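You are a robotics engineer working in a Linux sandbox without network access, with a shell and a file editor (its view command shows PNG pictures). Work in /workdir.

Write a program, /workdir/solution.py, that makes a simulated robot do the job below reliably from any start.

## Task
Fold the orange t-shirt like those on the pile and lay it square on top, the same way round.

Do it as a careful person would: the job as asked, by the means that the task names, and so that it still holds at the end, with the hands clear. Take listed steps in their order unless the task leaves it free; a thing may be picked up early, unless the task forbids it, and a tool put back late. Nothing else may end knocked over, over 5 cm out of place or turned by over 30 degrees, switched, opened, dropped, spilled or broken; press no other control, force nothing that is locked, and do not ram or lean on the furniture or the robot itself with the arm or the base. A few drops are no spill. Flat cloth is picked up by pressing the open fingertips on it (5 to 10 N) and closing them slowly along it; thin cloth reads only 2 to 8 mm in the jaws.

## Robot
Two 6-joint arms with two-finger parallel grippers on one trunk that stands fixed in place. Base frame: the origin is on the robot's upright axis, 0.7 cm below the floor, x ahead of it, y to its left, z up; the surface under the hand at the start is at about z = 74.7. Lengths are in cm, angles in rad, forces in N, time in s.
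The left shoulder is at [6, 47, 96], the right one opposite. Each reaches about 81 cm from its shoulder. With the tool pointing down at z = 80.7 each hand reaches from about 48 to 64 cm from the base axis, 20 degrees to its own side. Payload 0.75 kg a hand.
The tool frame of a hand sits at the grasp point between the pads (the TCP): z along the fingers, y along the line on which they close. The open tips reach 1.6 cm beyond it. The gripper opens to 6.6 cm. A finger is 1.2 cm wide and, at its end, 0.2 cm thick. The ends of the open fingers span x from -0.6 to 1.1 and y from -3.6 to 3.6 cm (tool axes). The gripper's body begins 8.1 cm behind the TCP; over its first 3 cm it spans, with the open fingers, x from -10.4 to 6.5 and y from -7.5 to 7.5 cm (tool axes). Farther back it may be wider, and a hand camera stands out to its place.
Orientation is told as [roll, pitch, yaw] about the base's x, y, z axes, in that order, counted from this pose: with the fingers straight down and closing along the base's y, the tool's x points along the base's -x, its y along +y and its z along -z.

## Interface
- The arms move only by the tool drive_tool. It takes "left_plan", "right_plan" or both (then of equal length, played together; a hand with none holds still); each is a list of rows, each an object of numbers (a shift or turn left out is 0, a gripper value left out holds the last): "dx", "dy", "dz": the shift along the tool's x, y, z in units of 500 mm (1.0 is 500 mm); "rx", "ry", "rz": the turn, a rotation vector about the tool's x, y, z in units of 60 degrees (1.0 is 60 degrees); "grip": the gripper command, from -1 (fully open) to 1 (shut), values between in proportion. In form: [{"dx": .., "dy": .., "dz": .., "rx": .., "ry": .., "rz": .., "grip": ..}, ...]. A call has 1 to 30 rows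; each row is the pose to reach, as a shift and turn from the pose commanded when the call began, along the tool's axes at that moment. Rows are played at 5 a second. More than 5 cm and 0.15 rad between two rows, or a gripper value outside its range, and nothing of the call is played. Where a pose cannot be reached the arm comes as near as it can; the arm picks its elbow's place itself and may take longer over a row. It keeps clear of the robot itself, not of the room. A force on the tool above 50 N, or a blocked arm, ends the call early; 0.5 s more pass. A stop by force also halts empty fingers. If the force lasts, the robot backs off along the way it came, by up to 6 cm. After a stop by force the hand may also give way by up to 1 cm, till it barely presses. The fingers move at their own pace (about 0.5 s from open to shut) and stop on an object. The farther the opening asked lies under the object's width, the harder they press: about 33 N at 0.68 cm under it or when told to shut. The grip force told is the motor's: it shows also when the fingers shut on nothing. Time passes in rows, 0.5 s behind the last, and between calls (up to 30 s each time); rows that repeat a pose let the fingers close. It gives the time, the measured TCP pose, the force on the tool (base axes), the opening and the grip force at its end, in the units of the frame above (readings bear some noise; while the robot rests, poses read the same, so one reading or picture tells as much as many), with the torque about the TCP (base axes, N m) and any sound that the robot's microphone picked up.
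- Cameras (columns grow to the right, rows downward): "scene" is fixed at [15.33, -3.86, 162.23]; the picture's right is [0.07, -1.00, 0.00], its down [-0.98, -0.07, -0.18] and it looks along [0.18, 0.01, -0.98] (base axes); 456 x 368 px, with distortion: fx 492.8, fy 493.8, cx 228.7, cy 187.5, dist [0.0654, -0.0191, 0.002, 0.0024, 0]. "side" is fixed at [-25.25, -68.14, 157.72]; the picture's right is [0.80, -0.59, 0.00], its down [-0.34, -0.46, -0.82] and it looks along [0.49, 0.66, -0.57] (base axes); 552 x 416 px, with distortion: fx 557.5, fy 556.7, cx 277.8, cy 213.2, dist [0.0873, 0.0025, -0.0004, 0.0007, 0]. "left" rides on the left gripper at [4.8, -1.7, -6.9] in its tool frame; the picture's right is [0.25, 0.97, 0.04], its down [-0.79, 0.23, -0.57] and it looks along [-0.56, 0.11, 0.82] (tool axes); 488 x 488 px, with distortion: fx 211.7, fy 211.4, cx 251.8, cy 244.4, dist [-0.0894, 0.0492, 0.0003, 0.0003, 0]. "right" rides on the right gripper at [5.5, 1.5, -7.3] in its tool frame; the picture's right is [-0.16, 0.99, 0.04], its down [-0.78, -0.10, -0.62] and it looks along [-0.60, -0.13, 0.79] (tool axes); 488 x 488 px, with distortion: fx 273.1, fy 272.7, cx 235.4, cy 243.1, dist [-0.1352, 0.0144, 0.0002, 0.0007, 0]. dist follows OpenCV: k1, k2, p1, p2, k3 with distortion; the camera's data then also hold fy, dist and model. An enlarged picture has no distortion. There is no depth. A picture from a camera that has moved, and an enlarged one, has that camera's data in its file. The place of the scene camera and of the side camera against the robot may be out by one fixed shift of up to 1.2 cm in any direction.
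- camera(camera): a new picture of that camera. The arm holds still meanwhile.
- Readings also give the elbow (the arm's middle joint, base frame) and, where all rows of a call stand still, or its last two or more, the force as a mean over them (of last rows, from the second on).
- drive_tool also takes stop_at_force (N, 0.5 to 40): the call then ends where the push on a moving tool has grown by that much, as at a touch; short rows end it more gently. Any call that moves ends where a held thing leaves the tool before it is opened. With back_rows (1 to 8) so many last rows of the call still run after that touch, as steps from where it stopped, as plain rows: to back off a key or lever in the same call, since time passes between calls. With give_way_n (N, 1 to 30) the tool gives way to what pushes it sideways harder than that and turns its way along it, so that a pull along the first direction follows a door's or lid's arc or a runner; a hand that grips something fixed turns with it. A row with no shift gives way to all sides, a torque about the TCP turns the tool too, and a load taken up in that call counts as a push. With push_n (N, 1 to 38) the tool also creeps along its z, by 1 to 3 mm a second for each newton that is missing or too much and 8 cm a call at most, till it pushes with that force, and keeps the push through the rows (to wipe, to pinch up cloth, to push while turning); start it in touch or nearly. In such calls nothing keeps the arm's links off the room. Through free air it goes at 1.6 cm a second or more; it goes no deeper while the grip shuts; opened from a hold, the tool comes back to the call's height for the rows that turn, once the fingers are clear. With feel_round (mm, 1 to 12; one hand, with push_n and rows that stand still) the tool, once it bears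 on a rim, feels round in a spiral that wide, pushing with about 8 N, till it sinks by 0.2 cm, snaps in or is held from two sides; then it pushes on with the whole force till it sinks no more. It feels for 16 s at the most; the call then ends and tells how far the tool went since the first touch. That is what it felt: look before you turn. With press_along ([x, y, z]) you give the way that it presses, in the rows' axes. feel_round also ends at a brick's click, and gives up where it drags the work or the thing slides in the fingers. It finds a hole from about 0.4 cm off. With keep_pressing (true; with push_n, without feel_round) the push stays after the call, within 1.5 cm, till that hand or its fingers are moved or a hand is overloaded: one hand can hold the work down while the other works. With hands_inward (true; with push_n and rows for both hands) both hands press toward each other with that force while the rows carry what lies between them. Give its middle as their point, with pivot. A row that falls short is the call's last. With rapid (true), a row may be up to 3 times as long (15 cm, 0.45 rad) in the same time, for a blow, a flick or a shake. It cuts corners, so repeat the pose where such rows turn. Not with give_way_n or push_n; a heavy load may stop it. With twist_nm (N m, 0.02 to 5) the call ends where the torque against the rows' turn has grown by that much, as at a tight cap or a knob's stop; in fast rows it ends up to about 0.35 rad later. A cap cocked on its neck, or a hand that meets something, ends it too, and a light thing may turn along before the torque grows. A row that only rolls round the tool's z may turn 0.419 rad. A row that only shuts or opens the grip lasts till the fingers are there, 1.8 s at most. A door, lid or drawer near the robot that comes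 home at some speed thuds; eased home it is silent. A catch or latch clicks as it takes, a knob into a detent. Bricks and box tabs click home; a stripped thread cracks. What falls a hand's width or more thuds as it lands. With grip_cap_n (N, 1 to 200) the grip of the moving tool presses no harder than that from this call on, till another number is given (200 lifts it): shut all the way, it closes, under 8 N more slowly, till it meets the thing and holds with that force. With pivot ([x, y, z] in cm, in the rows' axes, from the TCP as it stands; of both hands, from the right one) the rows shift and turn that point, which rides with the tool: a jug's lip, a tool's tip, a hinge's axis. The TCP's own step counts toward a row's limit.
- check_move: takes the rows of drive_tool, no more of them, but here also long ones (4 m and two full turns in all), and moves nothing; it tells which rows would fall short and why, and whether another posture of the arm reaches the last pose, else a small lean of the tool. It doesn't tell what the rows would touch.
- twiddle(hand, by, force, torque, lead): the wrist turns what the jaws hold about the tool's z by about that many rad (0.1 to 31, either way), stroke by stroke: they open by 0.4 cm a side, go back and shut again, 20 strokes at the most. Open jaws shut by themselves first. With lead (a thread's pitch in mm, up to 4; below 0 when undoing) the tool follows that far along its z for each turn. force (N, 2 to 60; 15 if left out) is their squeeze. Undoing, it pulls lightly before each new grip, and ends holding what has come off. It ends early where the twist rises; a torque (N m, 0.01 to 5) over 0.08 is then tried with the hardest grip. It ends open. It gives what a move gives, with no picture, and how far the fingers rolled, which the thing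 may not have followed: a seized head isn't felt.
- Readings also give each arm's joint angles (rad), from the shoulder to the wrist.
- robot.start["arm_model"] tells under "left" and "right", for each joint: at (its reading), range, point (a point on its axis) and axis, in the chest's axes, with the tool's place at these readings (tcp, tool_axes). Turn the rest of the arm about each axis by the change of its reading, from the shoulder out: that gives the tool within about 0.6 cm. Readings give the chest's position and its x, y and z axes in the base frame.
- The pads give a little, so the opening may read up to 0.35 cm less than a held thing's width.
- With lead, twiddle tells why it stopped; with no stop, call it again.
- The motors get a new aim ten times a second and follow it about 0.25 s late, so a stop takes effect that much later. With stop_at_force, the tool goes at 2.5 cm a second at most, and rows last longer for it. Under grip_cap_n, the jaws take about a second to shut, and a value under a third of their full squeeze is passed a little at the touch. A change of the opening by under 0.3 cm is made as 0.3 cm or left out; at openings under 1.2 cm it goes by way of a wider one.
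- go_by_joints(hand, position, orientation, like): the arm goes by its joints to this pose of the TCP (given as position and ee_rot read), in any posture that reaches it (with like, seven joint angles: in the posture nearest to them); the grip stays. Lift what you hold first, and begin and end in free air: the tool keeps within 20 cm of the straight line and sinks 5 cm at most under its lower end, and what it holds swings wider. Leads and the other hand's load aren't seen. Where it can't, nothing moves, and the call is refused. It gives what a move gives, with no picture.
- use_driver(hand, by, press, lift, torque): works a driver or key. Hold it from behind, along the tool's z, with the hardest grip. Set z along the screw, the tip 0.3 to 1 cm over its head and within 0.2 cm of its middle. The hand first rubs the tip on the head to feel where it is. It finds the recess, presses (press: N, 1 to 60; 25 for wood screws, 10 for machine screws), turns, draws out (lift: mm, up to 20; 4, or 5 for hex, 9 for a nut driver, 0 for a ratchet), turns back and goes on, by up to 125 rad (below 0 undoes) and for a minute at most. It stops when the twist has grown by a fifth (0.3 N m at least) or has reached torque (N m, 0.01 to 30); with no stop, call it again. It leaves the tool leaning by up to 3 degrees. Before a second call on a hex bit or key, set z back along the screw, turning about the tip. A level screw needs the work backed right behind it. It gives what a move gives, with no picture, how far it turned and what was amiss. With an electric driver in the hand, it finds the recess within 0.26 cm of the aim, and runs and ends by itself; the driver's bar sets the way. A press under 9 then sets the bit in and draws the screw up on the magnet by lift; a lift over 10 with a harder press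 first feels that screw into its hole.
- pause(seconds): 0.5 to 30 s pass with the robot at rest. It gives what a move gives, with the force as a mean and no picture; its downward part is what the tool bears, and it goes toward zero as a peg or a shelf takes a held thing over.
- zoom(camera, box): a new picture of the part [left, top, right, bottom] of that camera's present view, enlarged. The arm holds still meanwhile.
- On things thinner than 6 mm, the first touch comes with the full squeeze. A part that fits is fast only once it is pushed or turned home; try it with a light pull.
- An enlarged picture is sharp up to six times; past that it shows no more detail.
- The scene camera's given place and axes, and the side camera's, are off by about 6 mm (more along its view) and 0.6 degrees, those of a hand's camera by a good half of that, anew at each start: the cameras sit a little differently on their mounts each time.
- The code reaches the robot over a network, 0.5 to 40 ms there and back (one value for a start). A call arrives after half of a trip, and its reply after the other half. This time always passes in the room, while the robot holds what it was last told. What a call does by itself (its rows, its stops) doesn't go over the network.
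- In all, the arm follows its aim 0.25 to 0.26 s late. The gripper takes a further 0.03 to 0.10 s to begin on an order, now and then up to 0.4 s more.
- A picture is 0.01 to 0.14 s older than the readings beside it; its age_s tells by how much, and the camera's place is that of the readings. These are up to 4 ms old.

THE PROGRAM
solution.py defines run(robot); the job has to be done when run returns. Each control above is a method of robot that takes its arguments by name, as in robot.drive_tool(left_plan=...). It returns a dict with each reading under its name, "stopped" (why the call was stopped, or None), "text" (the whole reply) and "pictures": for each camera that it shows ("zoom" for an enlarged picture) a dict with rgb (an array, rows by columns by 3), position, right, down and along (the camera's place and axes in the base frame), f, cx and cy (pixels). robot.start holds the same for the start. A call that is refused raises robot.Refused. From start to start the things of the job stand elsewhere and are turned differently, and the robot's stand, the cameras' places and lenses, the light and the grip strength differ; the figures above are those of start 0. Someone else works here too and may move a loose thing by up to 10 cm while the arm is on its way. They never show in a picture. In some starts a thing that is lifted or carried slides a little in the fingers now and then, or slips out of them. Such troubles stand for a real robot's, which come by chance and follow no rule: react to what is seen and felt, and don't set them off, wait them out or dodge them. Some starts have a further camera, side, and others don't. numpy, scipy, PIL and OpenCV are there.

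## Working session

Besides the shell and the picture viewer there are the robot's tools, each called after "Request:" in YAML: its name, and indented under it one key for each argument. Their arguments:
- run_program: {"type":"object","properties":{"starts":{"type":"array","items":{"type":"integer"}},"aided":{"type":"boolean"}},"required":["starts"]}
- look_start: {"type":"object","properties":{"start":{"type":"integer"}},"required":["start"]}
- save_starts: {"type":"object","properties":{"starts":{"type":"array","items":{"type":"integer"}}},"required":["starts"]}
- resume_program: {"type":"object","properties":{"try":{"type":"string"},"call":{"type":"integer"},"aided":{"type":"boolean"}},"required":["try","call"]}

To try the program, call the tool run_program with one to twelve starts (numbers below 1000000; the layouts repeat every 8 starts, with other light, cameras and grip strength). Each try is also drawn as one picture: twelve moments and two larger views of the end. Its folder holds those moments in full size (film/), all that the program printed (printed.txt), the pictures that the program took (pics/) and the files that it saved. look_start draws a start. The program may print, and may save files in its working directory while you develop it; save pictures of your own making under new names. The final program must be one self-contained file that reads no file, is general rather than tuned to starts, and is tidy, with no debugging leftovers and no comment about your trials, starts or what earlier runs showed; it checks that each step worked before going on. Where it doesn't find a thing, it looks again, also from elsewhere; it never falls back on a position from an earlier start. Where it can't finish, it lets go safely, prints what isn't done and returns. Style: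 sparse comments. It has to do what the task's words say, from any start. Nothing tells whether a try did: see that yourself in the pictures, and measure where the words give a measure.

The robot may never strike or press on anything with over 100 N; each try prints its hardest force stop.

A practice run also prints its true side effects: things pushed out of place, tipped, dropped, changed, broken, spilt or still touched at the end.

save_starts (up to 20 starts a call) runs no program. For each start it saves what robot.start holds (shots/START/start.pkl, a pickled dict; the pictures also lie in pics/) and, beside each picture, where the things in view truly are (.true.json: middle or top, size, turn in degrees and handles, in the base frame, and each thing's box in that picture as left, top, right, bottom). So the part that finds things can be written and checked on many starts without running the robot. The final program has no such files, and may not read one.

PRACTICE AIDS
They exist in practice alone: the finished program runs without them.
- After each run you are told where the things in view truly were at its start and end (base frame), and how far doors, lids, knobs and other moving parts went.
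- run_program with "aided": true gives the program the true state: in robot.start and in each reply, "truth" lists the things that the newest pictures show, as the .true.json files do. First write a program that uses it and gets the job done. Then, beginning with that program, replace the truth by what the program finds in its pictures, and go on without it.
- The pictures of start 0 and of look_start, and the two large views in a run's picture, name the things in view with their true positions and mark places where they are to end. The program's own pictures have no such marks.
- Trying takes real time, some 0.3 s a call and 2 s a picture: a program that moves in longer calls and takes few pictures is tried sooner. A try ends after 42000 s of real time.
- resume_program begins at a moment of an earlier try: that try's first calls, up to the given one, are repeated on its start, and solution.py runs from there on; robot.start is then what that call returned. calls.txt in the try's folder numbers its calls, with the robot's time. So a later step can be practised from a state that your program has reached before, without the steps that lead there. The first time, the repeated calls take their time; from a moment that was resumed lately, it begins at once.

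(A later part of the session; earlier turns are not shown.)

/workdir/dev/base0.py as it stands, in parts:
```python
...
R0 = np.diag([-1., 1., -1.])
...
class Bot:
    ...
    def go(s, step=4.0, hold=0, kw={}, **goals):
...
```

```bash
cd /workdir; ls -R runs/003_start0 | head -60; cut -c1-600 runs/003_start0/printed.txt; cat runs/003_start0/calls.txt | cut -c1-200
```

```text
runs/003_start0:
calls.txt
film
film.png
pics
printed.txt
solution.py

runs/003_start0/film:
00_0s.png
01_0s.png
02_2s.png
03_2s.png
04_7s.png
05_7s.png
06_12s.png
07_12s.png
08_16s.png
09_16s.png
10_16s.png
11_16s.png

runs/003_start0/pics:
000_left.json
000_left.png
000_right.json
000_right.png
000_scene.json
000_scene.png
000_side.json
000_side.png
002_scene.json
002_scene.png
003_left.json
003_left.png
004_right.json
004_right.png
005_side.json
005_side.png
006_zoom.json
006_zoom.png
007_zoom.json
007_zoom.png
014_scene.json
014_scene.png
015_side.json
015_side.png
018_scene.json
018_scene.png
/workdir/runs/003_start0 2
go 1.5s clock 2.1 None []
    left cmd [ 35.  40. 110.] at [34.88, 39.93, 109.55] rot err [-0.005  0.014  0.004] F [2.5, -1.2, -0.7] gap 6.61
    right cmd [ 35. -50. 110.] at [34.96, -49.87, 109.26] rot err [ 0.014  0.014 -0.007] F [1.1, 0.6, -2.6] gap 6.61
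clock: 2.1
left_position: [34.88, 39.93, 109.55]
left_ee_rot: [-0.005, 0.014, 0.004]
left_contact_force: [2.5, -1.2, -0.7]
left_torque: [0.01, -0.06, 0.08]
left_finger_gap: 6.61
left_finger_force: 0.2
left_joint angles: [0.236, -0.192, 0.0, 1.663, 0.007, 1.682, 0.237]
left_elbow: [6.1, 47.01, 126.61]
right_position: [34.96, -49.87, 109.26]
right_ee_rot: [0.014, 0.014, -0.007]
right_contact_force: [1.1, 0.6, -2.6]
right_torque: [-0.05, -0.09, -0.12]
right_finger_gap: 6.61
right_finger_force: 0.1
right_joint angles: [-0.106, -0.211, 0.0, 1.693, 0.012, 1.676, -0.099]
right_elbow: [5.51, -46.91, 126.6]
left joints allow a turn about the tool's z of: [3.142, -2.793]
right joints allow a turn about the tool's z of: [3.142, -2.793]
chest position: [0.02, 0.0, 96.0]
chest axes: [[1.0, 0.0, 0.0], [0.0, 1.0, 0.0], [0.0, 0.0, 1.0]]
dict_keys(['stopped', 'text', 'clock', 'left_position', 'left_ee_rot', 'left_contact_force', 'left_torque', 'left_finger_gap', 'left_finger_force', 'left_joint angles', 'left_elbow', 'right_position', 'right_ee_rot', 'right_contact_force', 'right_torque', 'right_finger_gap', 'right_finger_force', 'right_joint angles', 'right_elbow', "left joints allow a turn about the tool's z of", "right joints allow a turn about the tool's z of", 'chest position', 'chest axes', 'truth', 'pictures'])
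scene 0.40937304496765137 taken dict_keys(['stopped', 'text', 'taken', 'truth', 'pictures'])
left 0.488933801651001 taken dict_keys(['stopped', 'text', 'taken', 'truth', 'pictures'])
right 0.4721353054046631 taken dict_keys(['stopped', 'text', 'taken', 'truth', 'pictures'])
side 0.5222232341766357 taken dict_keys(['stopped', 'text', 'taken', 'truth', 'pictures'])
0.4033944606781006 2.67 times; it has an f, cx and cy of its own {'position': array([ 15.33,  -3.86, 162.23]), 'right': array([ 0.0664, -0.9978,  0.    ]), 'down': array([-0.9815, -0.0653, -0.1799]), 'along': array([ 0.1795,  0.0119, -0.9837]), 'f': 1315.2, 'cx': 224.7, 'cy': 259.3, 'age_s': 0.029, 'rgb': (373, 456, 3)}
0.3292229175567627 1.01 times; it has an f, cx and cy of its own {'position': array([ 15.33,  -3.86, 162.23]), 'right': array([ 0.0664, -0.9978,  0.    ]), 'down': array([-0.9815, -0.0653, -0.1799]), 'along': array([ 0.1795,  0.0119, -0.9837]), 'f': 499.1, 'cx': 229.3, 'cy': 188.8, 'age_s': 0.029, 'rgb': (373, 456, 3)}
{'stopped': None, 'text': 'left hand would fall short: row 1 (row 1: the arm is stretched; short by 16.0 cm and 0.0 rad; no clear posture reaches the last pose from here)', 'left hand would fall short': 'row 1 (row 1: the arm is stretched; short by 16.0 cm and 0.0 rad; no clear posture reaches the last pose from here)', 'truth': [{'name': 'orange t-shirt', 'centre': [36.0, -4.8, 77.7], 'corners': [[29.8, -14.2, 75.1], [40.2, -15.7, 75.6], [42.5, 3.0, 74.8], [28.3, 6.5, 76.4]], 'top_z': 84.2, 'own_corners': [[29.8, -14.2, 75.1], [33.1, -11.2, 75.5], [38.4, -14.7, 74.8], [31.3, 5.5, 74.8]], 'lie
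go 1.9s clock 5.1 None []
    right cmd [36. -5. 95.] at [35.81, -5.42, 94.93] rot err [-0.007 -0.     0.002] F [-6.1, -8.6, -2.0] gap 6.61
go 15.1s clock 7.2 None []
    right cmd [36. -5. 79.] at [36.28, -4.66, 79.67] rot err [ 0.007 -0.012  0.002] F [0.7, 2.1, 3.5] gap 6.61
go 59.0s clock 9.9 None []
    right cmd [36. -5. 79.] at [36.2, -4.82, 79.44] rot err [ 0.004 -0.011  0.002] F [-2.8, -2.9, 3.1] gap 0.99
go 27.3s clock 12.1 None []
    right cmd [ 36.  -5. 125.] at [36.2, -5.02, 107.37] rot err [-0.009 -0.001 -0.005] F [-3.1, -4.6, -2.0] gap 0.96
clock: 12.1
left_position: [34.87, 39.92, 109.56]
left_ee_rot: [-0.005, 0.014, 0.002]
left_contact_force: [2.2, -1.1, -0.5]
left_torque: [0.03, -0.08, 0.04]
left_finger_gap: 6.61
left_finger_force: 0.0
left_joint angles: [0.236, -0.192, 0.0, 1.663, 0.009, 1.682, 0.237]
left_elbow: [6.1, 47.01, 126.61]
right_position: [36.2, -5.02, 107.37]
right_ee_rot: [-0.009, -0.001, -0.005]
right_contact_force: [-3.1, -4.6, -2.0]
right_torque: [0.1, -0.02, -0.11]
right_finger_gap: 0.96
right_finger_force: 32.9
right_joint angles: [0.949, 0.803, 0.0, 0.253, -0.007, 2.091, 0.951]
right_elbow: [21.0, -26.09, 112.6]
right hand out of reach, approached as far as the arm can: row 8 (row 8: the arm is stretched; short by 2.4 cm and 0.0 rad)
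right joints allow a turn about the tool's z of: [2.094, -4.014]
chest position: [0.02, 0.0, 96.0]
chest axes: [[1.0, 0.0, 0.0], [0.0, 1.0, 0.0], [0.0, 0.0, 1.0]] [{'name': 'orange t-shirt', 'centre': [36.4, -4.8, 90.3], 'corners': [[27.5, -7.5, 96.1], [42.3, -13.3, 74.9], [42.4, 2.9, 74.8], [30.1, 6.3, 74.9]], 'top_z': 108.8, 'own_corners': [[27.4, -7.0, 92.6], [31.1, -8.0, 98.4], [40.9, -11.0, 81.9], [31.3, 5.5, 74.8]], 'lies_open': 0.15, 'neck': [42.6, -12.5, 74.9]}, {'name': 'folded orange t-shirt', 'centre': [49.4, -36.4, 79.6], 'corners': [[36.4, -32.2, 80.6], [44.8, -49.2, 80.6], [62.5, -40.8, 80.6], [56.5, -23.2, 79.8]], 'top_z': 80.7}]
[{'name': 'orange t-shirt', 'centre': [36.4, -4.8, 90.3], 'corners': [[27.5, -7.5, 96.1], [42.3, -13.3, 74.9], [42.4, 2.9, 74.8], [30.1, 6.3, 74.9]], 'top_z': 108.8, 'own_corners': [[27.4, -7.0, 92.6], [31.1, -8.0, 98.4], [40.9, -11.0, 81.9], [31.3, 5.5, 74.8]], 'lies_open': 0.15, 'neck': [42.6, -12.5, 74.9]}, {'name': 'folded orange t-shirt', 'centre': [49.4, -36.4, 79.6], 'corners': [[36.4, -32.2, 80.6], [44.8, -49.2, 80.6], [62.5, -40.8, 80.6], [56.5, -23.2, 79.8]], 'top_z': 80.7}]
[{'name': 'orange t-shirt', 'centre': [36.4, -4.8, 90.3], 'corners': [[27.5, -7.5, 96.1], [42.3, -13.3, 74.9], [42.4, 2.9, 74.8], [30.1, 6.3, 74.9]], 'top_z': 108.8, 'own_corners': [[27.4, -7.0, 92.6], [31.1, -7.9, 98.4], [40.9, -11.0, 81.9], [31.3, 5.5, 74.8]], 'lies_open': 0.15, 'neck': [42.6, -12.5, 74.9]}, {'name': 'folded orange t-shirt', 'centre': [49.4, -36.4, 79.6], 'corners': [[36.4, -32.2, 80.6], [44.8, -49.2, 80.6], [62.5, -40.8, 80.6], [56.5, -23.2, 79.8]], 'top_z': 80.7}]
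go 33.6s clock 14.1 None []
    right cmd [ 45.   0. 100.] at [43.88, -0.78, 84.97] rot err [-0.01  -0.002 -0.   ] F [-4.6, -5.5, 2.1] gap 0.96
go 18.6s clock 15.8 None []
    right cmd [ 45.   0. 100.] at [43.77, -0.82, 84.15] rot err [-0.014  0.007  0.002] F [2.5, 3.1, 0.3] gap 6.61
[{'name': 'orange t-shirt', 'centre': [39.7, -1.7, 77.7], 'corners': [[31.6, -6.8, 75.1], [42.3, -13.3, 74.9], [47.0, 6.1, 76.6], [29.9, 6.4, 75.7]], 'top_z': 84.9, 'own_corners': [[32.8, -4.5, 76.2], [37.0, -3.8, 79.0], [41.0, -8.9, 77.1], [31.3, 5.5, 74.8]], 'lies_open': 0.17, 'neck': [42.6, -12.5, 74.9]}, {'name': 'folded orange t-shirt', 'centre': [49.4, -36.4, 79.6], 'corners': [[36.4, -32.2, 80.6], [44.8, -49.2, 80.6], [62.5, -40.8, 80.6], [56.5, -23.2, 79.8]], 'top_z': 80.7}, {'name': 'folded orange t-shirt', 'centre': [49.8, -36.1, 75.7], 'corners': [[37.0, -31.6, 76.6], [44.9, -48.8, 
1 2.1 s drive_tool
2 2.1 s camera
3 2.2 s camera
4 2.2 s camera
5 2.2 s camera
6 2.2 s zoom
7 2.2 s zoom
8 2.2 s check_move
9 5.1 s drive_tool
10 7.2 s drive_tool
11 9.9 s drive_tool
12 12.1 s drive_tool
13 12.1 s camera
14 12.1 s camera
15 14.1 s drive_tool
16 15.8 s drive_tool
17 15.8 s camera
```

View /workdir/runs/003_start0/film.png

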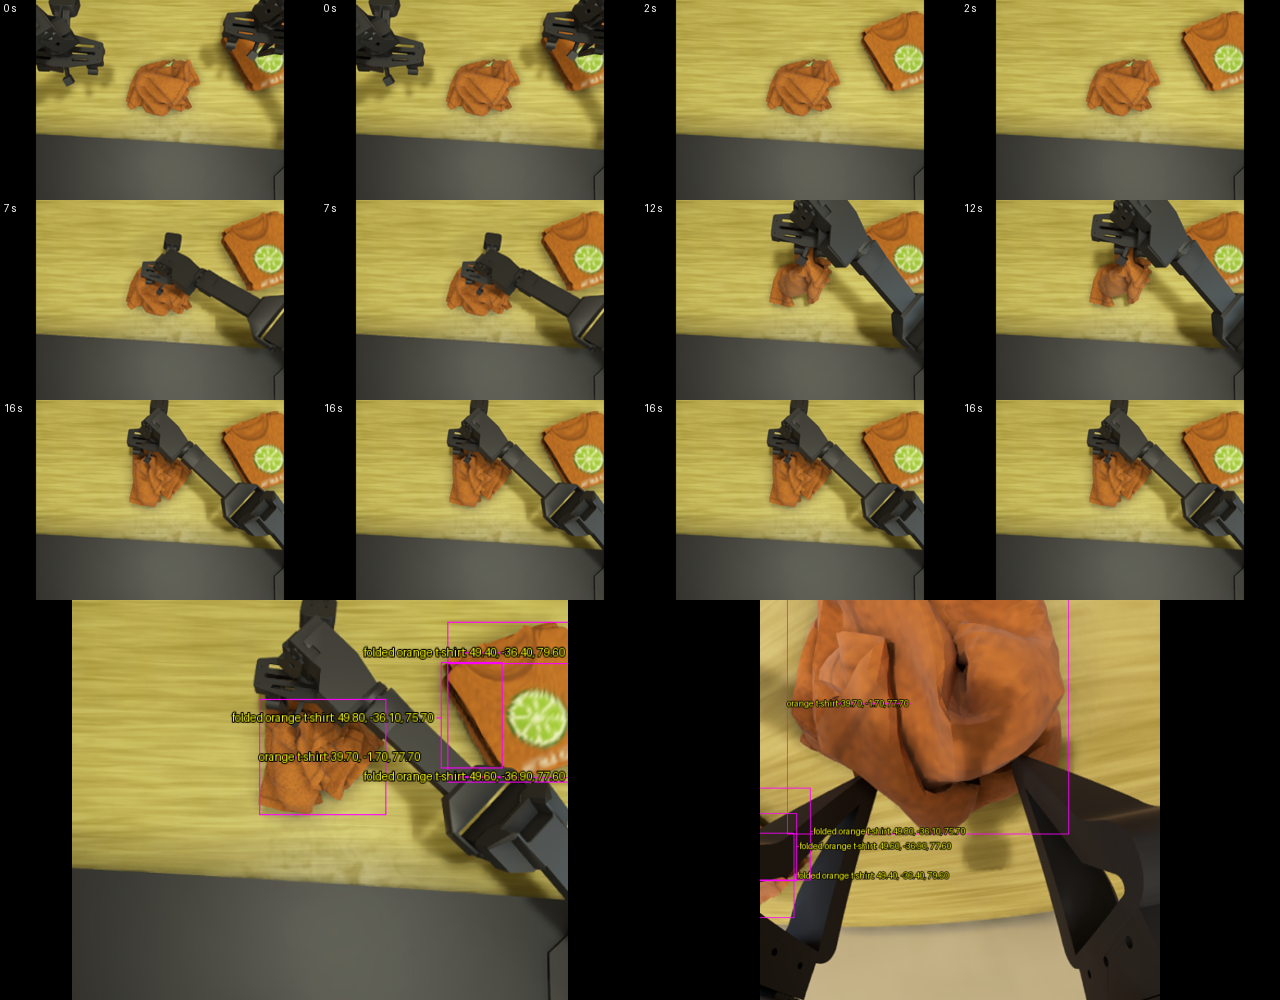

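```bash
cd /workdir; python -c "
import cv2,numpy as np
P='runs/003_start0/pics/'
ims=[cv2.resize(cv2.imread(P+n+'.png'),(600,490)) for n in ['006_zoom','003_left','004_right','014_scene','015_side','005_side']]
cv2.imwrite('m.png',np.vstack([np.hstack(ims[:3]),np.hstack(ims[3:])]))
"; python -c "import mujoco;print(mujoco.__version__)"; lscpu | head -20
```

```text
3.10.0bash: lscpu: command not found
```

View /workdir/m.png

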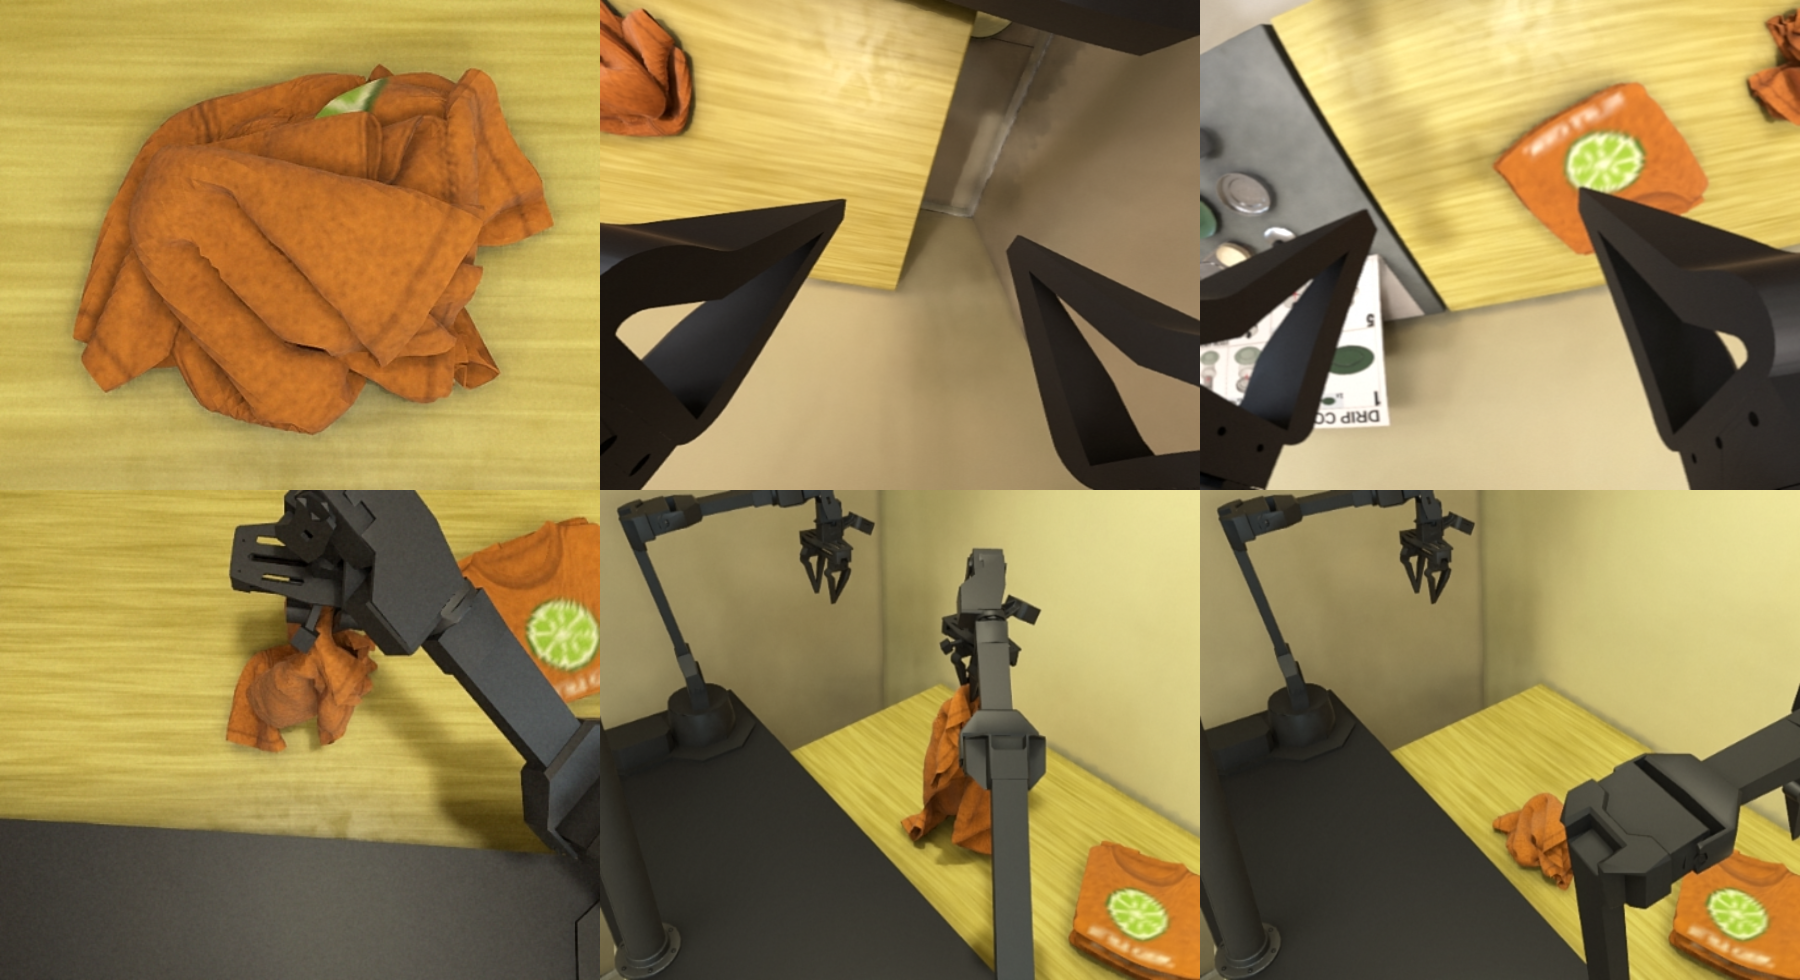

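```bash
cd /workdir; cat > dev/util.py <<'EOF'
import pickle, json, numpy as np, cv2
def load(path):
    c = json.load(open(path + '.json')); c = {k: (np.array(v) if isinstance(v, list) else v) for k, v in c.items()}
    c['rgb'] = cv2.imread(path + '.png')[..., ::-1].copy(); return c
def proj(c, P):
    d = np.asarray(P, float) - c['position']
    z = d @ c['along']; x = d @ c['right'] / z; y = d @ c['down'] / z
    r2 = x * x + y * y
    if c.get('dist') is not None:
        k1, k2, p1, p2, k3 = c['dist']; k = 1 + k1 * r2 + k2 * r2 ** 2 + k3 * r2 ** 3
        x, y = x * k + 2 * p1 * x * y + p2 * (r2 + 2 * x * x), y * k + p1 * (r2 + 2 * y * y) + 2 * p2 * x * y
    u = c['f'] * x + c['cx']; v = c.get('fy', c['f']) * y + c['cy']
    bad = (z < 1) | (r2 > 3.2)
    return np.where(bad, -1e4, u), np.where(bad, -1e4, v)
def ortho(c, z, x0=10, x1=85, y0=-75, y1=65, s=4):
    X, Y = np.meshgrid(x1 - np.arange(int((x1 - x0) * s)) / s, y1 - np.arange(int((y1 - y0) * s)) / s, indexing='ij')
    u, v = proj(c, np.stack([X, Y, X * 0 + z], -1))
    return cv2.remap(c['rgb'], u.astype('f4'), v.astype('f4'), cv2.INTER_LINEAR)
def grid(im, x0=10, x1=85, y0=-75, y1=65, s=4):
    im = im.copy()
    for x in range(-100, 100, 10):
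        cv2.line(im, (0, int((x1 - x) * s)), (im.shape[1], int((x1 - x) * s)), (0, 0, 255) if x % 50 == 0 else (90, 90, 255), 1); cv2.putText(im, str(x), (0, int((x1 - x) * s)), 0, .35, (255, 255, 255))
        cv2.line(im, (int((y1 - x) * s), 0), (int((y1 - x) * s), im.shape[0]), (0, 0, 255) if x % 50 == 0 else (90, 90, 255), 1); cv2.putText(im, str(x), (int((y1 - x) * s), 10), 0, .35, (255, 255, 255))
    return im
EOF
python -c "
import sys; sys.path.insert(0,'dev')
from util import *
Z=[74.7,74.7,73.7,74,73.9,73.8,73.3,73.2]
ims=[]
for i in range(8):
    acc=None
    for j in (i,i+8):
      s=pickle.load(open(f'shots/{j}/start.pkl','rb'))
      for c in ['scene','side','left','right']:
        o=ortho(s['pictures'][c],Z[i]); 
        if acc is None: acc=o
        else:
            m=(acc.max(2)<85)&(o.max(2)>acc.max(2)); acc[m]=o[m]
    ims.append(grid(acc))
ims.append(ims[0]*0)
cv2.imwrite('m.png',np.vstack([np.hstack(ims[i*3:i*3+3]) for i in range(3)])[...,::-1])
"
```

```text
(no output)
```

View /workdir/m.png

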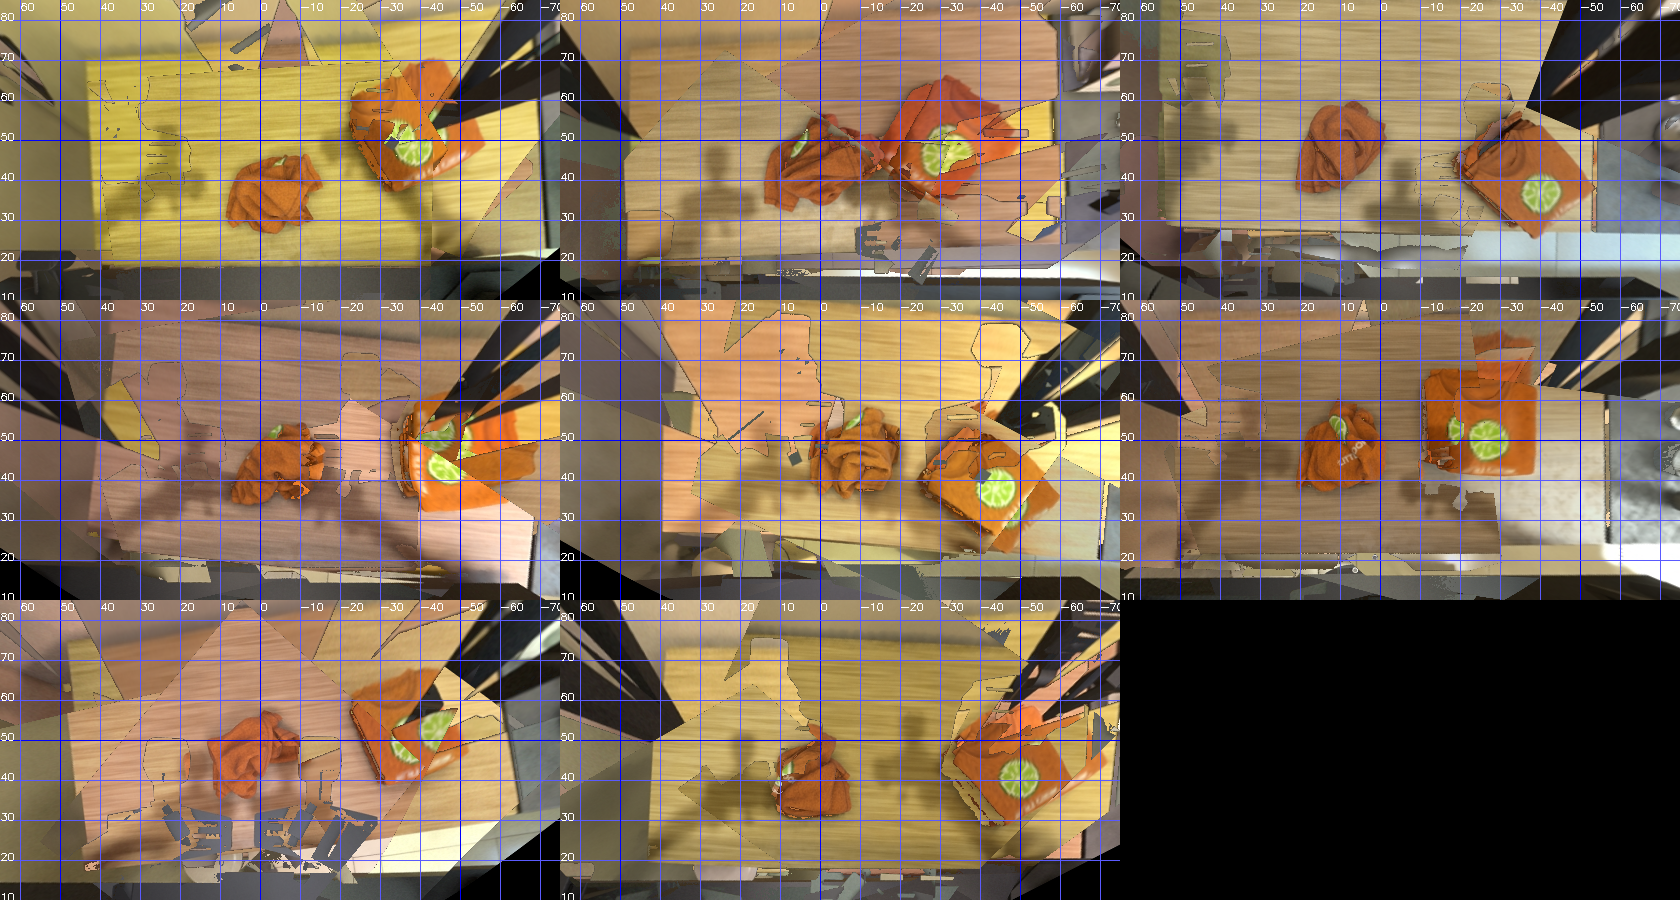

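```bash
cd /workdir; cat dev/base0.py > solution.py; cat >> solution.py <<'EOF'
def ori(yaw=0, tilt=0): return Rot.from_euler('yz', [-tilt, yaw], degrees=True).as_matrix() @ R0
def run(robot):
    print('wall', time.time())
    b = Bot(robot); log = []
    def shot(c, tag):
        r = robot.camera(camera=c); log.append((tag, c, r['pictures'][c], {k: v for k, v in b.last.items() if k not in ('pictures', 'arm_model')}, r.get('truth')))
    for h, s in (('left', 1), ('right', -1)):
        t = time.time()
        b.last = robot.go_by_joints(hand=h, position=[33, 45 * s, 112], orientation=[0, 0, 0]); b.cmd[h] = (np.array([33., 45 * s, 112]), R0)
        print(time.time() - t, b.last['clock'], b.last[h + '_position'], b.last[h + '_ee_rot'])
    shot('scene', 'clear'); shot('left', 'home'); shot('right', 'home')
    tee = [t for t in robot.start['truth'] if t['name'].startswith('orange')][0]
    zt = min(c[2] for c in tee['own_corners']) - 0.1
    for h, s in (('left', 1), ('right', -1)):
        for p, yaw, tilt in [((40, 20, 118), 0, 30), ((45, 15, 118), -45, 35), ((40, 5, 105), -45, 20), ((40, 15, 100), 0, 0), ((40, 15, 100), -90, 0), ((55, 15, 100), -30, 30)]:
            b.go(**{h: ([p[0], p[1] * s, p[2]], ori(yaw * s, tilt))}); shot(h, 'view')
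        b.go(**{h: ([33, 45 * s, 112], R0)})
    spots = [('left', 35, 28, 0, 0), ('left', 35, 28, -90, 0), ('left', 62, 26, -20, 25), ('right', 29, -21, 0, 0)]
    for h, x, y, yaw, tilt in spots:
        if h == 'right' and robot.start['truth'][0]['centre'][1] < 0: continue
        b.go(**{h: ([x, y, 95], ori(yaw, tilt))})
        b.go(**{h: ([x, y, zt + 8], None)}); shot(h, 'low'); shot('scene', 'low')
        for dz in (4, 2.5, 2, 1.5, 1, 0.5, 0, -0.5):
            b.go(hold=2, **{h: ([x, y, zt + dz], None)})
            print('PRESS', h, dz, round(b.last[h + '_position'][2] - zt, 2), b.last[h + '_contact_force'], b.last[h + '_torque'])
        shot(h, 'press'); shot('scene', 'press')
        b.go(**{h: ([x, y, 95], None)})
        if h == 'left' and x == 62: b.go(left=([33, 45, 112], R0))
    pickle.dump(log, open('log.pkl', 'wb'))
    print('wall', time.time())
EOF
```

```text
(no output)
```

Request:
run_program:
  starts: [1,2,3,5]
  aided: true

```text
start 1: the program ran to its end; ended at 93 s after 92 calls; force stops 2, the hardest at 55 N; side effects: none; picture: runs/004_start1/film.png
truly, at the start (base frame, cm): orange t-shirt middle [43.9, 1.9, 77.3], its own corners (two of the hem, then the upper outer ends) [[42.5, -13.1, 75.9], [45.7, -8.1, 75.0], [44.4, -4.9, 74.8], [36.4, 12.9, 74.8]], the middle of its top edge [54.6, 3.9, 75.9], 23% lying open; folded orange t-shirt middle [48.4, -26.4, 79.7]; folded orange t-shirt middle [48.0, -26.9, 77.6]; folded orange t-shirt middle [48.8, -26.7, 75.7]
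truly, at the end (base frame, cm): orange t-shirt middle [43.9, 1.9, 77.3], its own corners (two of the hem, then the upper outer ends) [[42.5, -13.1, 75.9], [45.7, -8.1, 75.0], [44.4, -4.9, 74.8], [36.4, 12.9, 74.8]], the middle of its top edge [54.6, 3.9, 75.9], 23% lying open; folded orange t-shirt middle [48.4, -26.4, 79.7]; folded orange t-shirt middle [48.0, -26.9, 77.6]; folded orange t-shirt middle [48.8, -26.7, 75.7]
left cmd [62. 26. 95.] at [61.62, 25.78, 94.76] rot err [ 0.004  0.034 -0.015] F [1.6, -0.8, -3.4] gap 6.59
go 1.7s clock 79.4 None []
    left cmd [ 33.  45. 112.] at [33.32, 45.14, 113.46] rot err [-0.011 -0.002 -0.009] F [4.8, -0.1, 2.0] gap 6.59
go 1.4s clock 81.5 None []
    right cmd [ 29. -21.  95.] at [28.84, -21.65, 94.27] rot err [-0.016  0.026  0.004] F [-3.9, -5.0, -2.1] gap 6.59
go 1.0s clock 82.8 None []
    right cmd [ 29.  -21.   82.7] at [29.05, -21.23, 82.5] rot err [-0.002  0.014 -0.002] F [2.5, 0.6, 1.9] gap 6.59
go 0.7s clock 84.0 None []
    right cmd [ 29.  -21.   78.7] at [29.02, -21.06, 78.4] rot err [ 0.     0.012 -0.002] F [1.2, 1.6, 2.8] gap 6.59
PRESS right 4 3.7 [1.2, 1.6, 2.8] [-0.05, 0.03, 0.05]
go 0.7s clock 85.1 None []
    right cmd [ 29.  -21.   77.2] at [28.98, -21.13, 76.78] rot err [-0.002  0.012 -0.004] F [1.3, 0.6, 2.6] gap 6.59
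PRESS right 2.5 2.08 [1.3, 0.6, 2.6] [-0.05, 0.05, 0.05]
go 0.7s clock 86.2 None []
    right cmd [ 29.  -21.   76.7] at [28.94, -21.13, 76.34] rot err [-0.002  0.012 -0.004] F [1.3, 1.4, 2.4] gap 6.59
PRESS right 2 1.64 [1.3, 1.4, 2.4] [-0.09, 0.05, 0.01]
go 0.7s clock 87.4 None []
    right cmd [ 29.  -21.   76.2] at [28.95, -21.13, 76.33] rot err [-0.002  0.012 -0.004] F [-0.4, -1.7, 16.2] gap 6.59
PRESS right 1.5 1.63 [-0.4, -1.7, 16.2] [-0.65, 0.14, -0.12]
go 0.8s clock 88.5 None []
    right cmd [ 29.  -21.   75.7] at [28.96, -21.14, 76.33] rot err [-0.002  0.012 -0.004] F [-5.8, -7.2, 30.6] gap 6.59
PRESS right 1 1.63 [-5.8, -7.2, 30.6] [-1.19, 0.27, -0.18]
go 1.0s clock 89.6 None []
    right cmd [ 29.  -21.   75.2] at [28.97, -21.14, 76.33] rot err [ 0.     0.012 -0.004] F [-6.2, -8.9, 42.7] gap 6.59
PRESS right 0.5 1.63 [-6.2, -8.9, 42.7] [-1.69, 0.44, -0.21]
go 0.7s clock 90.6 stopped in row 3 (right hand): the force on the tool passed its limit at 51 N (the readings are from after the stop); the commanded pose is now the measured one []
    right cmd [ 29.  -21.   74.7] at [28.94, -21.13, 76.34] rot err [ 0.     0.014 -0.004] F [0.1, 0.3, 3.0] gap 6.59
PRESS right 0 1.64 [0.1, 0.3, 3.0] [-0.24, 0.01, -0.05]
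go 0.7s clock 91.7 None []
    right cmd [ 29.  -21.   74.2] at [28.95, -21.13, 76.34] rot err [ 0.     0.012 -0.004] F [-4.4, -5.4, 14.1] gap 6.59
PRESS right -0.5 1.64 [-4.4, -5.4, 14.1] [-0.52, 0.06, -0.12]
go 1.1s clock 93.4 None []
    right cmd [ 29. -21.  95.] at [28.83, -21.33, 95.69] rot err [-0.012  0.028  0.002] F [-0.6, -0.5, -3.1] gap 6.59
wall 1799039398.8784618

start 2: the program ran to its end; ended at 93 s after 92 calls; force stops 2, the hardest at 50 N; side effects: none; picture: runs/004_start2/film.png
truly, at the start (base frame, cm): orange t-shirt middle [48.5, 8.8, 76.8], its own corners (two of the hem, then the upper outer ends) [[40.3, 12.6, 73.9], [44.9, 7.4, 73.8], [47.3, 2.6, 73.8], [38.9, 19.5, 73.8]], the middle of its top edge [59.2, 7.5, 75.0], 19% lying open; folded orange t-shirt middle [41.8, -33.2, 78.6]; folded orange t-shirt middle [42.1, -33.7, 76.6]; folded orange t-shirt middle [42.1, -32.9, 74.7]
truly, at the end (base frame, cm): orange t-shirt middle [48.5, 8.8, 76.8], its own corners (two of the hem, then the upper outer ends) [[40.3, 12.6, 73.9], [44.9, 7.4, 73.8], [47.3, 2.6, 73.8], [38.9, 19.5, 73.8]], the middle of its top edge [59.2, 7.5, 75.0], 19% lying open; folded orange t-shirt middle [41.8, -33.2, 78.6]; folded orange t-shirt middle [42.1, -33.7, 76.6]; folded orange t-shirt middle [42.1, -32.9, 74.7]
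 []
    left cmd [62. 26. 95.] at [61.51, 26.19, 94.33] rot err [0.017 0.042 0.004] F [-0.2, 0.3, -3.6] gap 6.61
go 1.7s clock 79.0 None []
    left cmd [ 33.  45. 112.] at [33.42, 44.79, 113.43] rot err [-0.004  0.01   0.   ] F [4.4, -1.0, 2.6] gap 6.61
go 1.4s clock 81.1 None []
    right cmd [ 29. -21.  95.] at [28.62, -21.2, 94.47] rot err [-0.019  0.015  0.005] F [-4.0, -6.1, -2.0] gap 6.61
go 1.1s clock 82.4 None []
    right cmd [ 29.  -21.   81.7] at [29.08, -20.68, 81.82] rot err [-0.007  0.005  0.003] F [1.9, 0.2, 3.2] gap 6.61
go 0.7s clock 83.6 None []
    right cmd [ 29.  -21.   77.7] at [29.02, -20.77, 77.67] rot err [-0.005  0.003  0.004] F [1.7, 0.5, 2.9] gap 6.61
PRESS right 4 3.97 [1.7, 0.5, 2.9] [-0.07, 0.08, -0.01]
go 0.7s clock 84.7 None []
    right cmd [ 29.  -21.   76.2] at [28.99, -20.79, 76.11] rot err [-0.005  0.003  0.004] F [0.8, 1.6, 1.7] gap 6.61
PRESS right 2.5 2.41 [0.8, 1.6, 1.7] [-0.04, 0.1, -0.02]
go 0.7s clock 85.8 None []
    right cmd [ 29.  -21.   75.7] at [28.99, -20.83, 75.61] rot err [-0.005  0.003  0.004] F [0.5, 0.9, 2.8] gap 6.61
PRESS right 2 1.91 [0.5, 0.9, 2.8] [-0.06, 0.04, -0.02]
go 0.7s clock 86.9 None []
    right cmd [ 29.  -21.   75.2] at [28.97, -20.81, 75.37] rot err [-0.005  0.003  0.004] F [-1.4, -0.7, 11.2] gap 6.54
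PRESS right 1.5 1.67 [-1.4, -0.7, 11.2] [0.17, 0.1, 0.12]
go 0.8s clock 88.0 None []
    right cmd [ 29.  -21.   74.7] at [28.99, -20.76, 75.35] rot err [-0.003  0.003  0.004] F [-5.8, -6.3, 25.2] gap 6.44
PRESS right 1 1.65 [-5.8, -6.3, 25.2] [0.54, 0.17, 0.11]
go 0.9s clock 89.1 None []
    right cmd [ 29.  -21.   74.2] at [29.01, -20.71, 75.34] rot err [-0.     0.002  0.004] F [-9.6, -9.4, 36.9] gap 6.33
PRESS right 0.5 1.64 [-9.6, -9.4, 36.9] [0.82, 0.29, 0.2]
go 0.7s clock 90.2 stopped in row 3 (right hand): the force on the tool passed its limit at 50 N (the readings are from after the stop); the commanded pose is now the measured one []
    right cmd [ 29.  -21.   73.7] at [28.97, -20.79, 75.35] rot err [-0.002  0.003  0.005] F [-1.4, -2.2, 7.0] gap 6.47
PRESS right 0 1.65 [-1.4, -2.2, 7.0] [0.35, -0.07, 0.02]
go 0.8s clock 91.3 None []
    right cmd [ 29.  -21.   73.2] at [28.98, -20.77, 75.34] rot err [-0.002  0.003  0.005] F [-4.2, -4.2, 14.7] gap 6.47
PRESS right -0.5 1.64 [-4.2, -4.2, 14.7] [0.2, 0.13, 0.08]
go 1.0s clock 93.1 None []
    right cmd [ 29. -21.  95.] at [28.69, -21.06, 95.8] rot err [-0.012  0.014  0.007] F [-0.8, -0.2, -4.0] gap 6.61
wall 1799039398.2794235

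start 3: the program ran to its end; ended at 80 s after 77 calls; force stops 1, the hardest at 51 N; side effects: none; picture: runs/004_start3/film.png
truly, at the start (base frame, cm): orange t-shirt middle [43.2, -4.4, 77.4], its own corners (two of the hem, then the upper outer ends) [[35.9, -6.6, 74.2], [41.8, -4.7, 75.2], [45.5, -12.7, 74.1], [37.5, 5.4, 74.1]], the middle of its top edge [54.5, -9.6, 74.7], 17% lying open; folded orange t-shirt middle [47.0, -44.6, 78.9]; folded orange t-shirt middle [46.4, -44.7, 76.9]; folded orange t-shirt middle [47.1, -45.1, 74.9]
truly, at the end (base frame, cm): orange t-shirt middle [43.2, -4.4, 77.4], its own corners (two of the hem, then the upper outer ends) [[35.9, -6.6, 74.2], [41.8, -4.7, 75.2], [45.5, -12.7, 74.1], [37.5, 5.4, 74.1]], the middle of its top edge [54.5, -9.6, 74.7], 17% lying open; folded orange t-shirt middle [47.0, -44.6, 78.9]; folded orange t-shirt middle [46.4, -44.7, 76.9]; folded orange t-shirt middle [47.1, -45.1, 74.9]
 2.2] [0.04, 0.1, 0.02]
go 0.7s clock 60.9 None []
    left cmd [35.  28.  73.5] at [35.32, 28.05, 75.58] rot err [ 0.002 -0.005  0.005] F [-1.5, 1.4, 9.1] gap 6.55
PRESS left -0.5 1.58 [-1.5, 1.4, 9.1] [0.19, -0.13, 0.15]
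go 1.2s clock 62.6 None []
    left cmd [35. 28. 95.] at [34.86, 28.18, 95.82] rot err [0.015 0.017 0.006] F [-0.5, 0.2, -3.6] gap 6.59
go 1.7s clock 65.2 None []
    left cmd [62. 26. 95.] at [61.58, 26.0, 96.07] rot err [ 0.005  0.014 -0.009] F [-8.7, 3.3, -1.0] gap 6.59
go 0.9s clock 66.5 None []
    left cmd [62. 26. 82.] at [62.04, 25.93, 83.82] rot err [ 0.     0.001 -0.005] F [0.6, -1.5, 2.1] gap 6.59
go 0.7s clock 67.7 None []
    left cmd [62. 26. 78.] at [62.14, 25.91, 79.75] rot err [ 0.     0.001 -0.005] F [2.2, -1.1, 2.5] gap 6.59
PRESS left 4 5.75 [2.2, -1.1, 2.5] [0.05, 0.09, -0.04]
go 0.7s clock 68.8 None []
    left cmd [62.  26.  76.5] at [62.12, 25.93, 78.31] rot err [ 0.     0.001 -0.005] F [1.5, -1.2, 2.2] gap 6.59
PRESS left 2.5 4.31 [1.5, -1.2, 2.2] [0.07, 0.13, -0.07]
go 0.7s clock 69.9 None []
    left cmd [62. 26. 76.] at [62.12, 25.93, 77.72] rot err [ 0.     0.001 -0.005] F [0.2, -0.8, 2.3] gap 6.59
PRESS left 2 3.72 [0.2, -0.8, 2.3] [0.08, 0.09, 0.01]
go 0.7s clock 71.0 None []
    left cmd [62.  26.  75.5] at [62.13, 25.93, 77.31] rot err [ 0.     0.    -0.005] F [0.3, -0.8, 2.6] gap 6.59
PRESS left 1.5 3.31 [0.3, -0.8, 2.6] [0.08, 0.09, -0.04]
go 0.7s clock 72.2 None []
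    left cmd [62. 26. 75.] at [62.09, 25.95, 76.76] rot err [ 0.     0.001 -0.005] F [0.8, -0.5, 2.0] gap 6.59
PRESS left 1 2.76 [0.8, -0.5, 2.0] [0.09, 0.09, -0.06]
go 1.0s clock 73.3 None []
    left cmd [62.  26.  74.5] at [62.0, 26.01, 76.18] rot err [ 0.002  0.005 -0.005] F [-1.1, -0.8, 3.2] gap 6.59
PRESS left 0.5 2.18 [-1.1, -0.8, 3.2] [0.07, 0.08, -0.04]
go 0.7s clock 74.4 None []
    left cmd [62. 26. 74.] at [62.02, 26.0, 75.9] rot err [-0.    -0.001 -0.005] F [-3.8, 1.5, 5.2] gap 6.59
PRESS left 0 1.9 [-3.8, 1.5, 5.2] [0.17, 0.12, 0.03]
go 0.7s clock 75.6 None []
    left cmd [62.  26.  73.5] at [62.04, 26.01, 75.88] rot err [-0.    -0.001 -0.005] F [-8.2, 2.6, 12.0] gap 6.59
PRESS left -0.5 1.88 [-8.2, 2.6, 12.0] [0.46, 0.2, 0.23]
go 1.1s clock 77.3 None []
    left cmd [62. 26. 95.] at [61.8, 25.97, 94.61] rot err [ 0.012  0.033 -0.007] F [-0.6, -0.1, -4.4] gap 6.59
go 1.8s clock 80.0 None []
    left cmd [ 33.  45. 112.] at [33.24, 44.98, 113.51] rot err [-0.005  0.002 -0.002] F [3.7, -1.0, 2.3] gap 6.59
wall 1799039382.207063

start 5: the program ran to its end; ended at 95 s after 92 calls; force stops 2, the hardest at 54 N; side effects: none; picture: runs/004_start5/film.png
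truly, at the start (base frame, cm): orange t-shirt middle [46.9, 9.9, 76.9], its own corners (two of the hem, then the upper outer ends) [[41.6, 13.6, 74.0], [47.7, 13.1, 75.9], [52.2, 4.0, 73.9], [41.3, 17.0, 73.9]], the middle of its top edge [58.8, 10.7, 74.0], 20% lying open; folded orange t-shirt middle [53.8, -19.7, 78.7]; folded orange t-shirt middle [53.7, -20.3, 76.7]; folded orange t-shirt middle [54.3, -19.7, 74.8]
truly, at the end (base frame, cm): orange t-shirt middle [46.9, 9.9, 76.9], its own corners (two of the hem, then the upper outer ends) [[41.6, 13.6, 74.0], [47.7, 13.1, 75.9], [52.2, 4.0, 73.9], [41.3, 17.0, 73.9]], the middle of its top edge [58.8, 10.7, 74.0], 20% lying open; folded orange t-shirt middle [53.8, -19.7, 78.7]; folded orange t-shirt middle [53.7, -20.3, 76.7]; folded orange t-shirt middle [54.3, -19.7, 74.8]
 clock 77.8 None []
    left cmd [62. 26. 95.] at [61.6, 25.57, 94.66] rot err [ 0.011  0.04  -0.011] F [-0.7, -0.5, -2.7] gap 6.6
go 1.7s clock 80.3 None []
    left cmd [ 33.  45. 112.] at [33.01, 44.85, 113.64] rot err [-0.007  0.007 -0.009] F [4.2, -0.3, 3.2] gap 6.6
go 1.3s clock 82.5 None []
    right cmd [ 29. -21.  95.] at [28.66, -21.38, 94.2] rot err [-0.016  0.019  0.006] F [-3.6, -4.5, -1.5] gap 6.6
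go 1.0s clock 83.8 None []
    right cmd [ 29.  -21.   81.8] at [29.27, -20.69, 81.82] rot err [-0.004  0.007  0.   ] F [1.5, 1.1, 2.1] gap 6.6
go 0.7s clock 85.0 None []
    right cmd [ 29.  -21.   77.8] at [29.17, -20.72, 77.6] rot err [-0.002  0.007 -0.001] F [0.3, 1.0, 2.6] gap 6.6
PRESS right 4 3.8 [0.3, 1.0, 2.6] [-0.08, 0.05, 0.05]
go 0.7s clock 86.1 None []
    right cmd [ 29.  -21.   76.3] at [29.15, -20.76, 75.93] rot err [-0.002  0.007 -0.004] F [2.4, 1.7, 2.7] gap 6.6
PRESS right 2.5 2.13 [2.4, 1.7, 2.7] [-0.09, 0.07, -0.02]
go 0.6s clock 87.2 None []
    right cmd [ 29.  -21.   75.8] at [29.1, -20.73, 75.47] rot err [-0.002  0.007 -0.002] F [1.6, 1.1, 2.8] gap 6.6
PRESS right 2 1.67 [1.6, 1.1, 2.8] [-0.07, 0.06, 0.03]
go 0.7s clock 88.4 None []
    right cmd [ 29.  -21.   75.3] at [29.08, -20.76, 75.29] rot err [-0.002  0.007 -0.002] F [0.9, -1.8, 10.4] gap 6.6
PRESS right 1.5 1.49 [0.9, -1.8, 10.4] [-0.41, 0.1, -0.1]
go 0.7s clock 89.5 None []
    right cmd [ 29.  -21.   74.8] at [29.1, -20.76, 75.28] rot err [-0.004  0.005 -0.002] F [-2.9, -4.5, 24.9] gap 6.6
PRESS right 1 1.48 [-2.9, -4.5, 24.9] [-1.04, 0.19, -0.14]
go 0.9s clock 90.6 None []
    right cmd [ 29.  -21.   74.3] at [29.11, -20.77, 75.27] rot err [-0.002  0.005 -0.002] F [-4.4, -7.2, 38.2] gap 6.6
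PRESS right 0.5 1.47 [-4.4, -7.2, 38.2] [-1.6, 0.29, -0.23]
go 0.7s clock 91.7 stopped in row 3 (right hand): the force on the tool passed its limit at 50 N (the readings are from after the stop); the commanded pose is now the measured one []
    right cmd [ 29.  -21.   73.8] at [29.09, -20.76, 75.28] rot err [-0.004  0.005 -0.004] F [1.3, 0.8, 5.9] gap 6.6
PRESS right 0 1.48 [1.3, 0.8, 5.9] [-0.27, 0.08, -0.09]
go 0.7s clock 92.9 None []
    right cmd [ 29.  -21.   73.3] at [29.1, -20.75, 75.28] rot err [-0.003  0.004 -0.005] F [-2.3, -1.9, 12.2] gap 6.6
PRESS right -0.5 1.48 [-2.3, -1.9, 12.2] [-0.53, 0.18, -0.1]
go 1.1s clock 94.7 None []
    right cmd [ 29. -21.  95.] at [28.86, -20.93, 95.69] rot err [-0.017  0.016  0.002] F [-1.1, 0.1, -3.3] gap 6.6
wall 1799039404.77318
```

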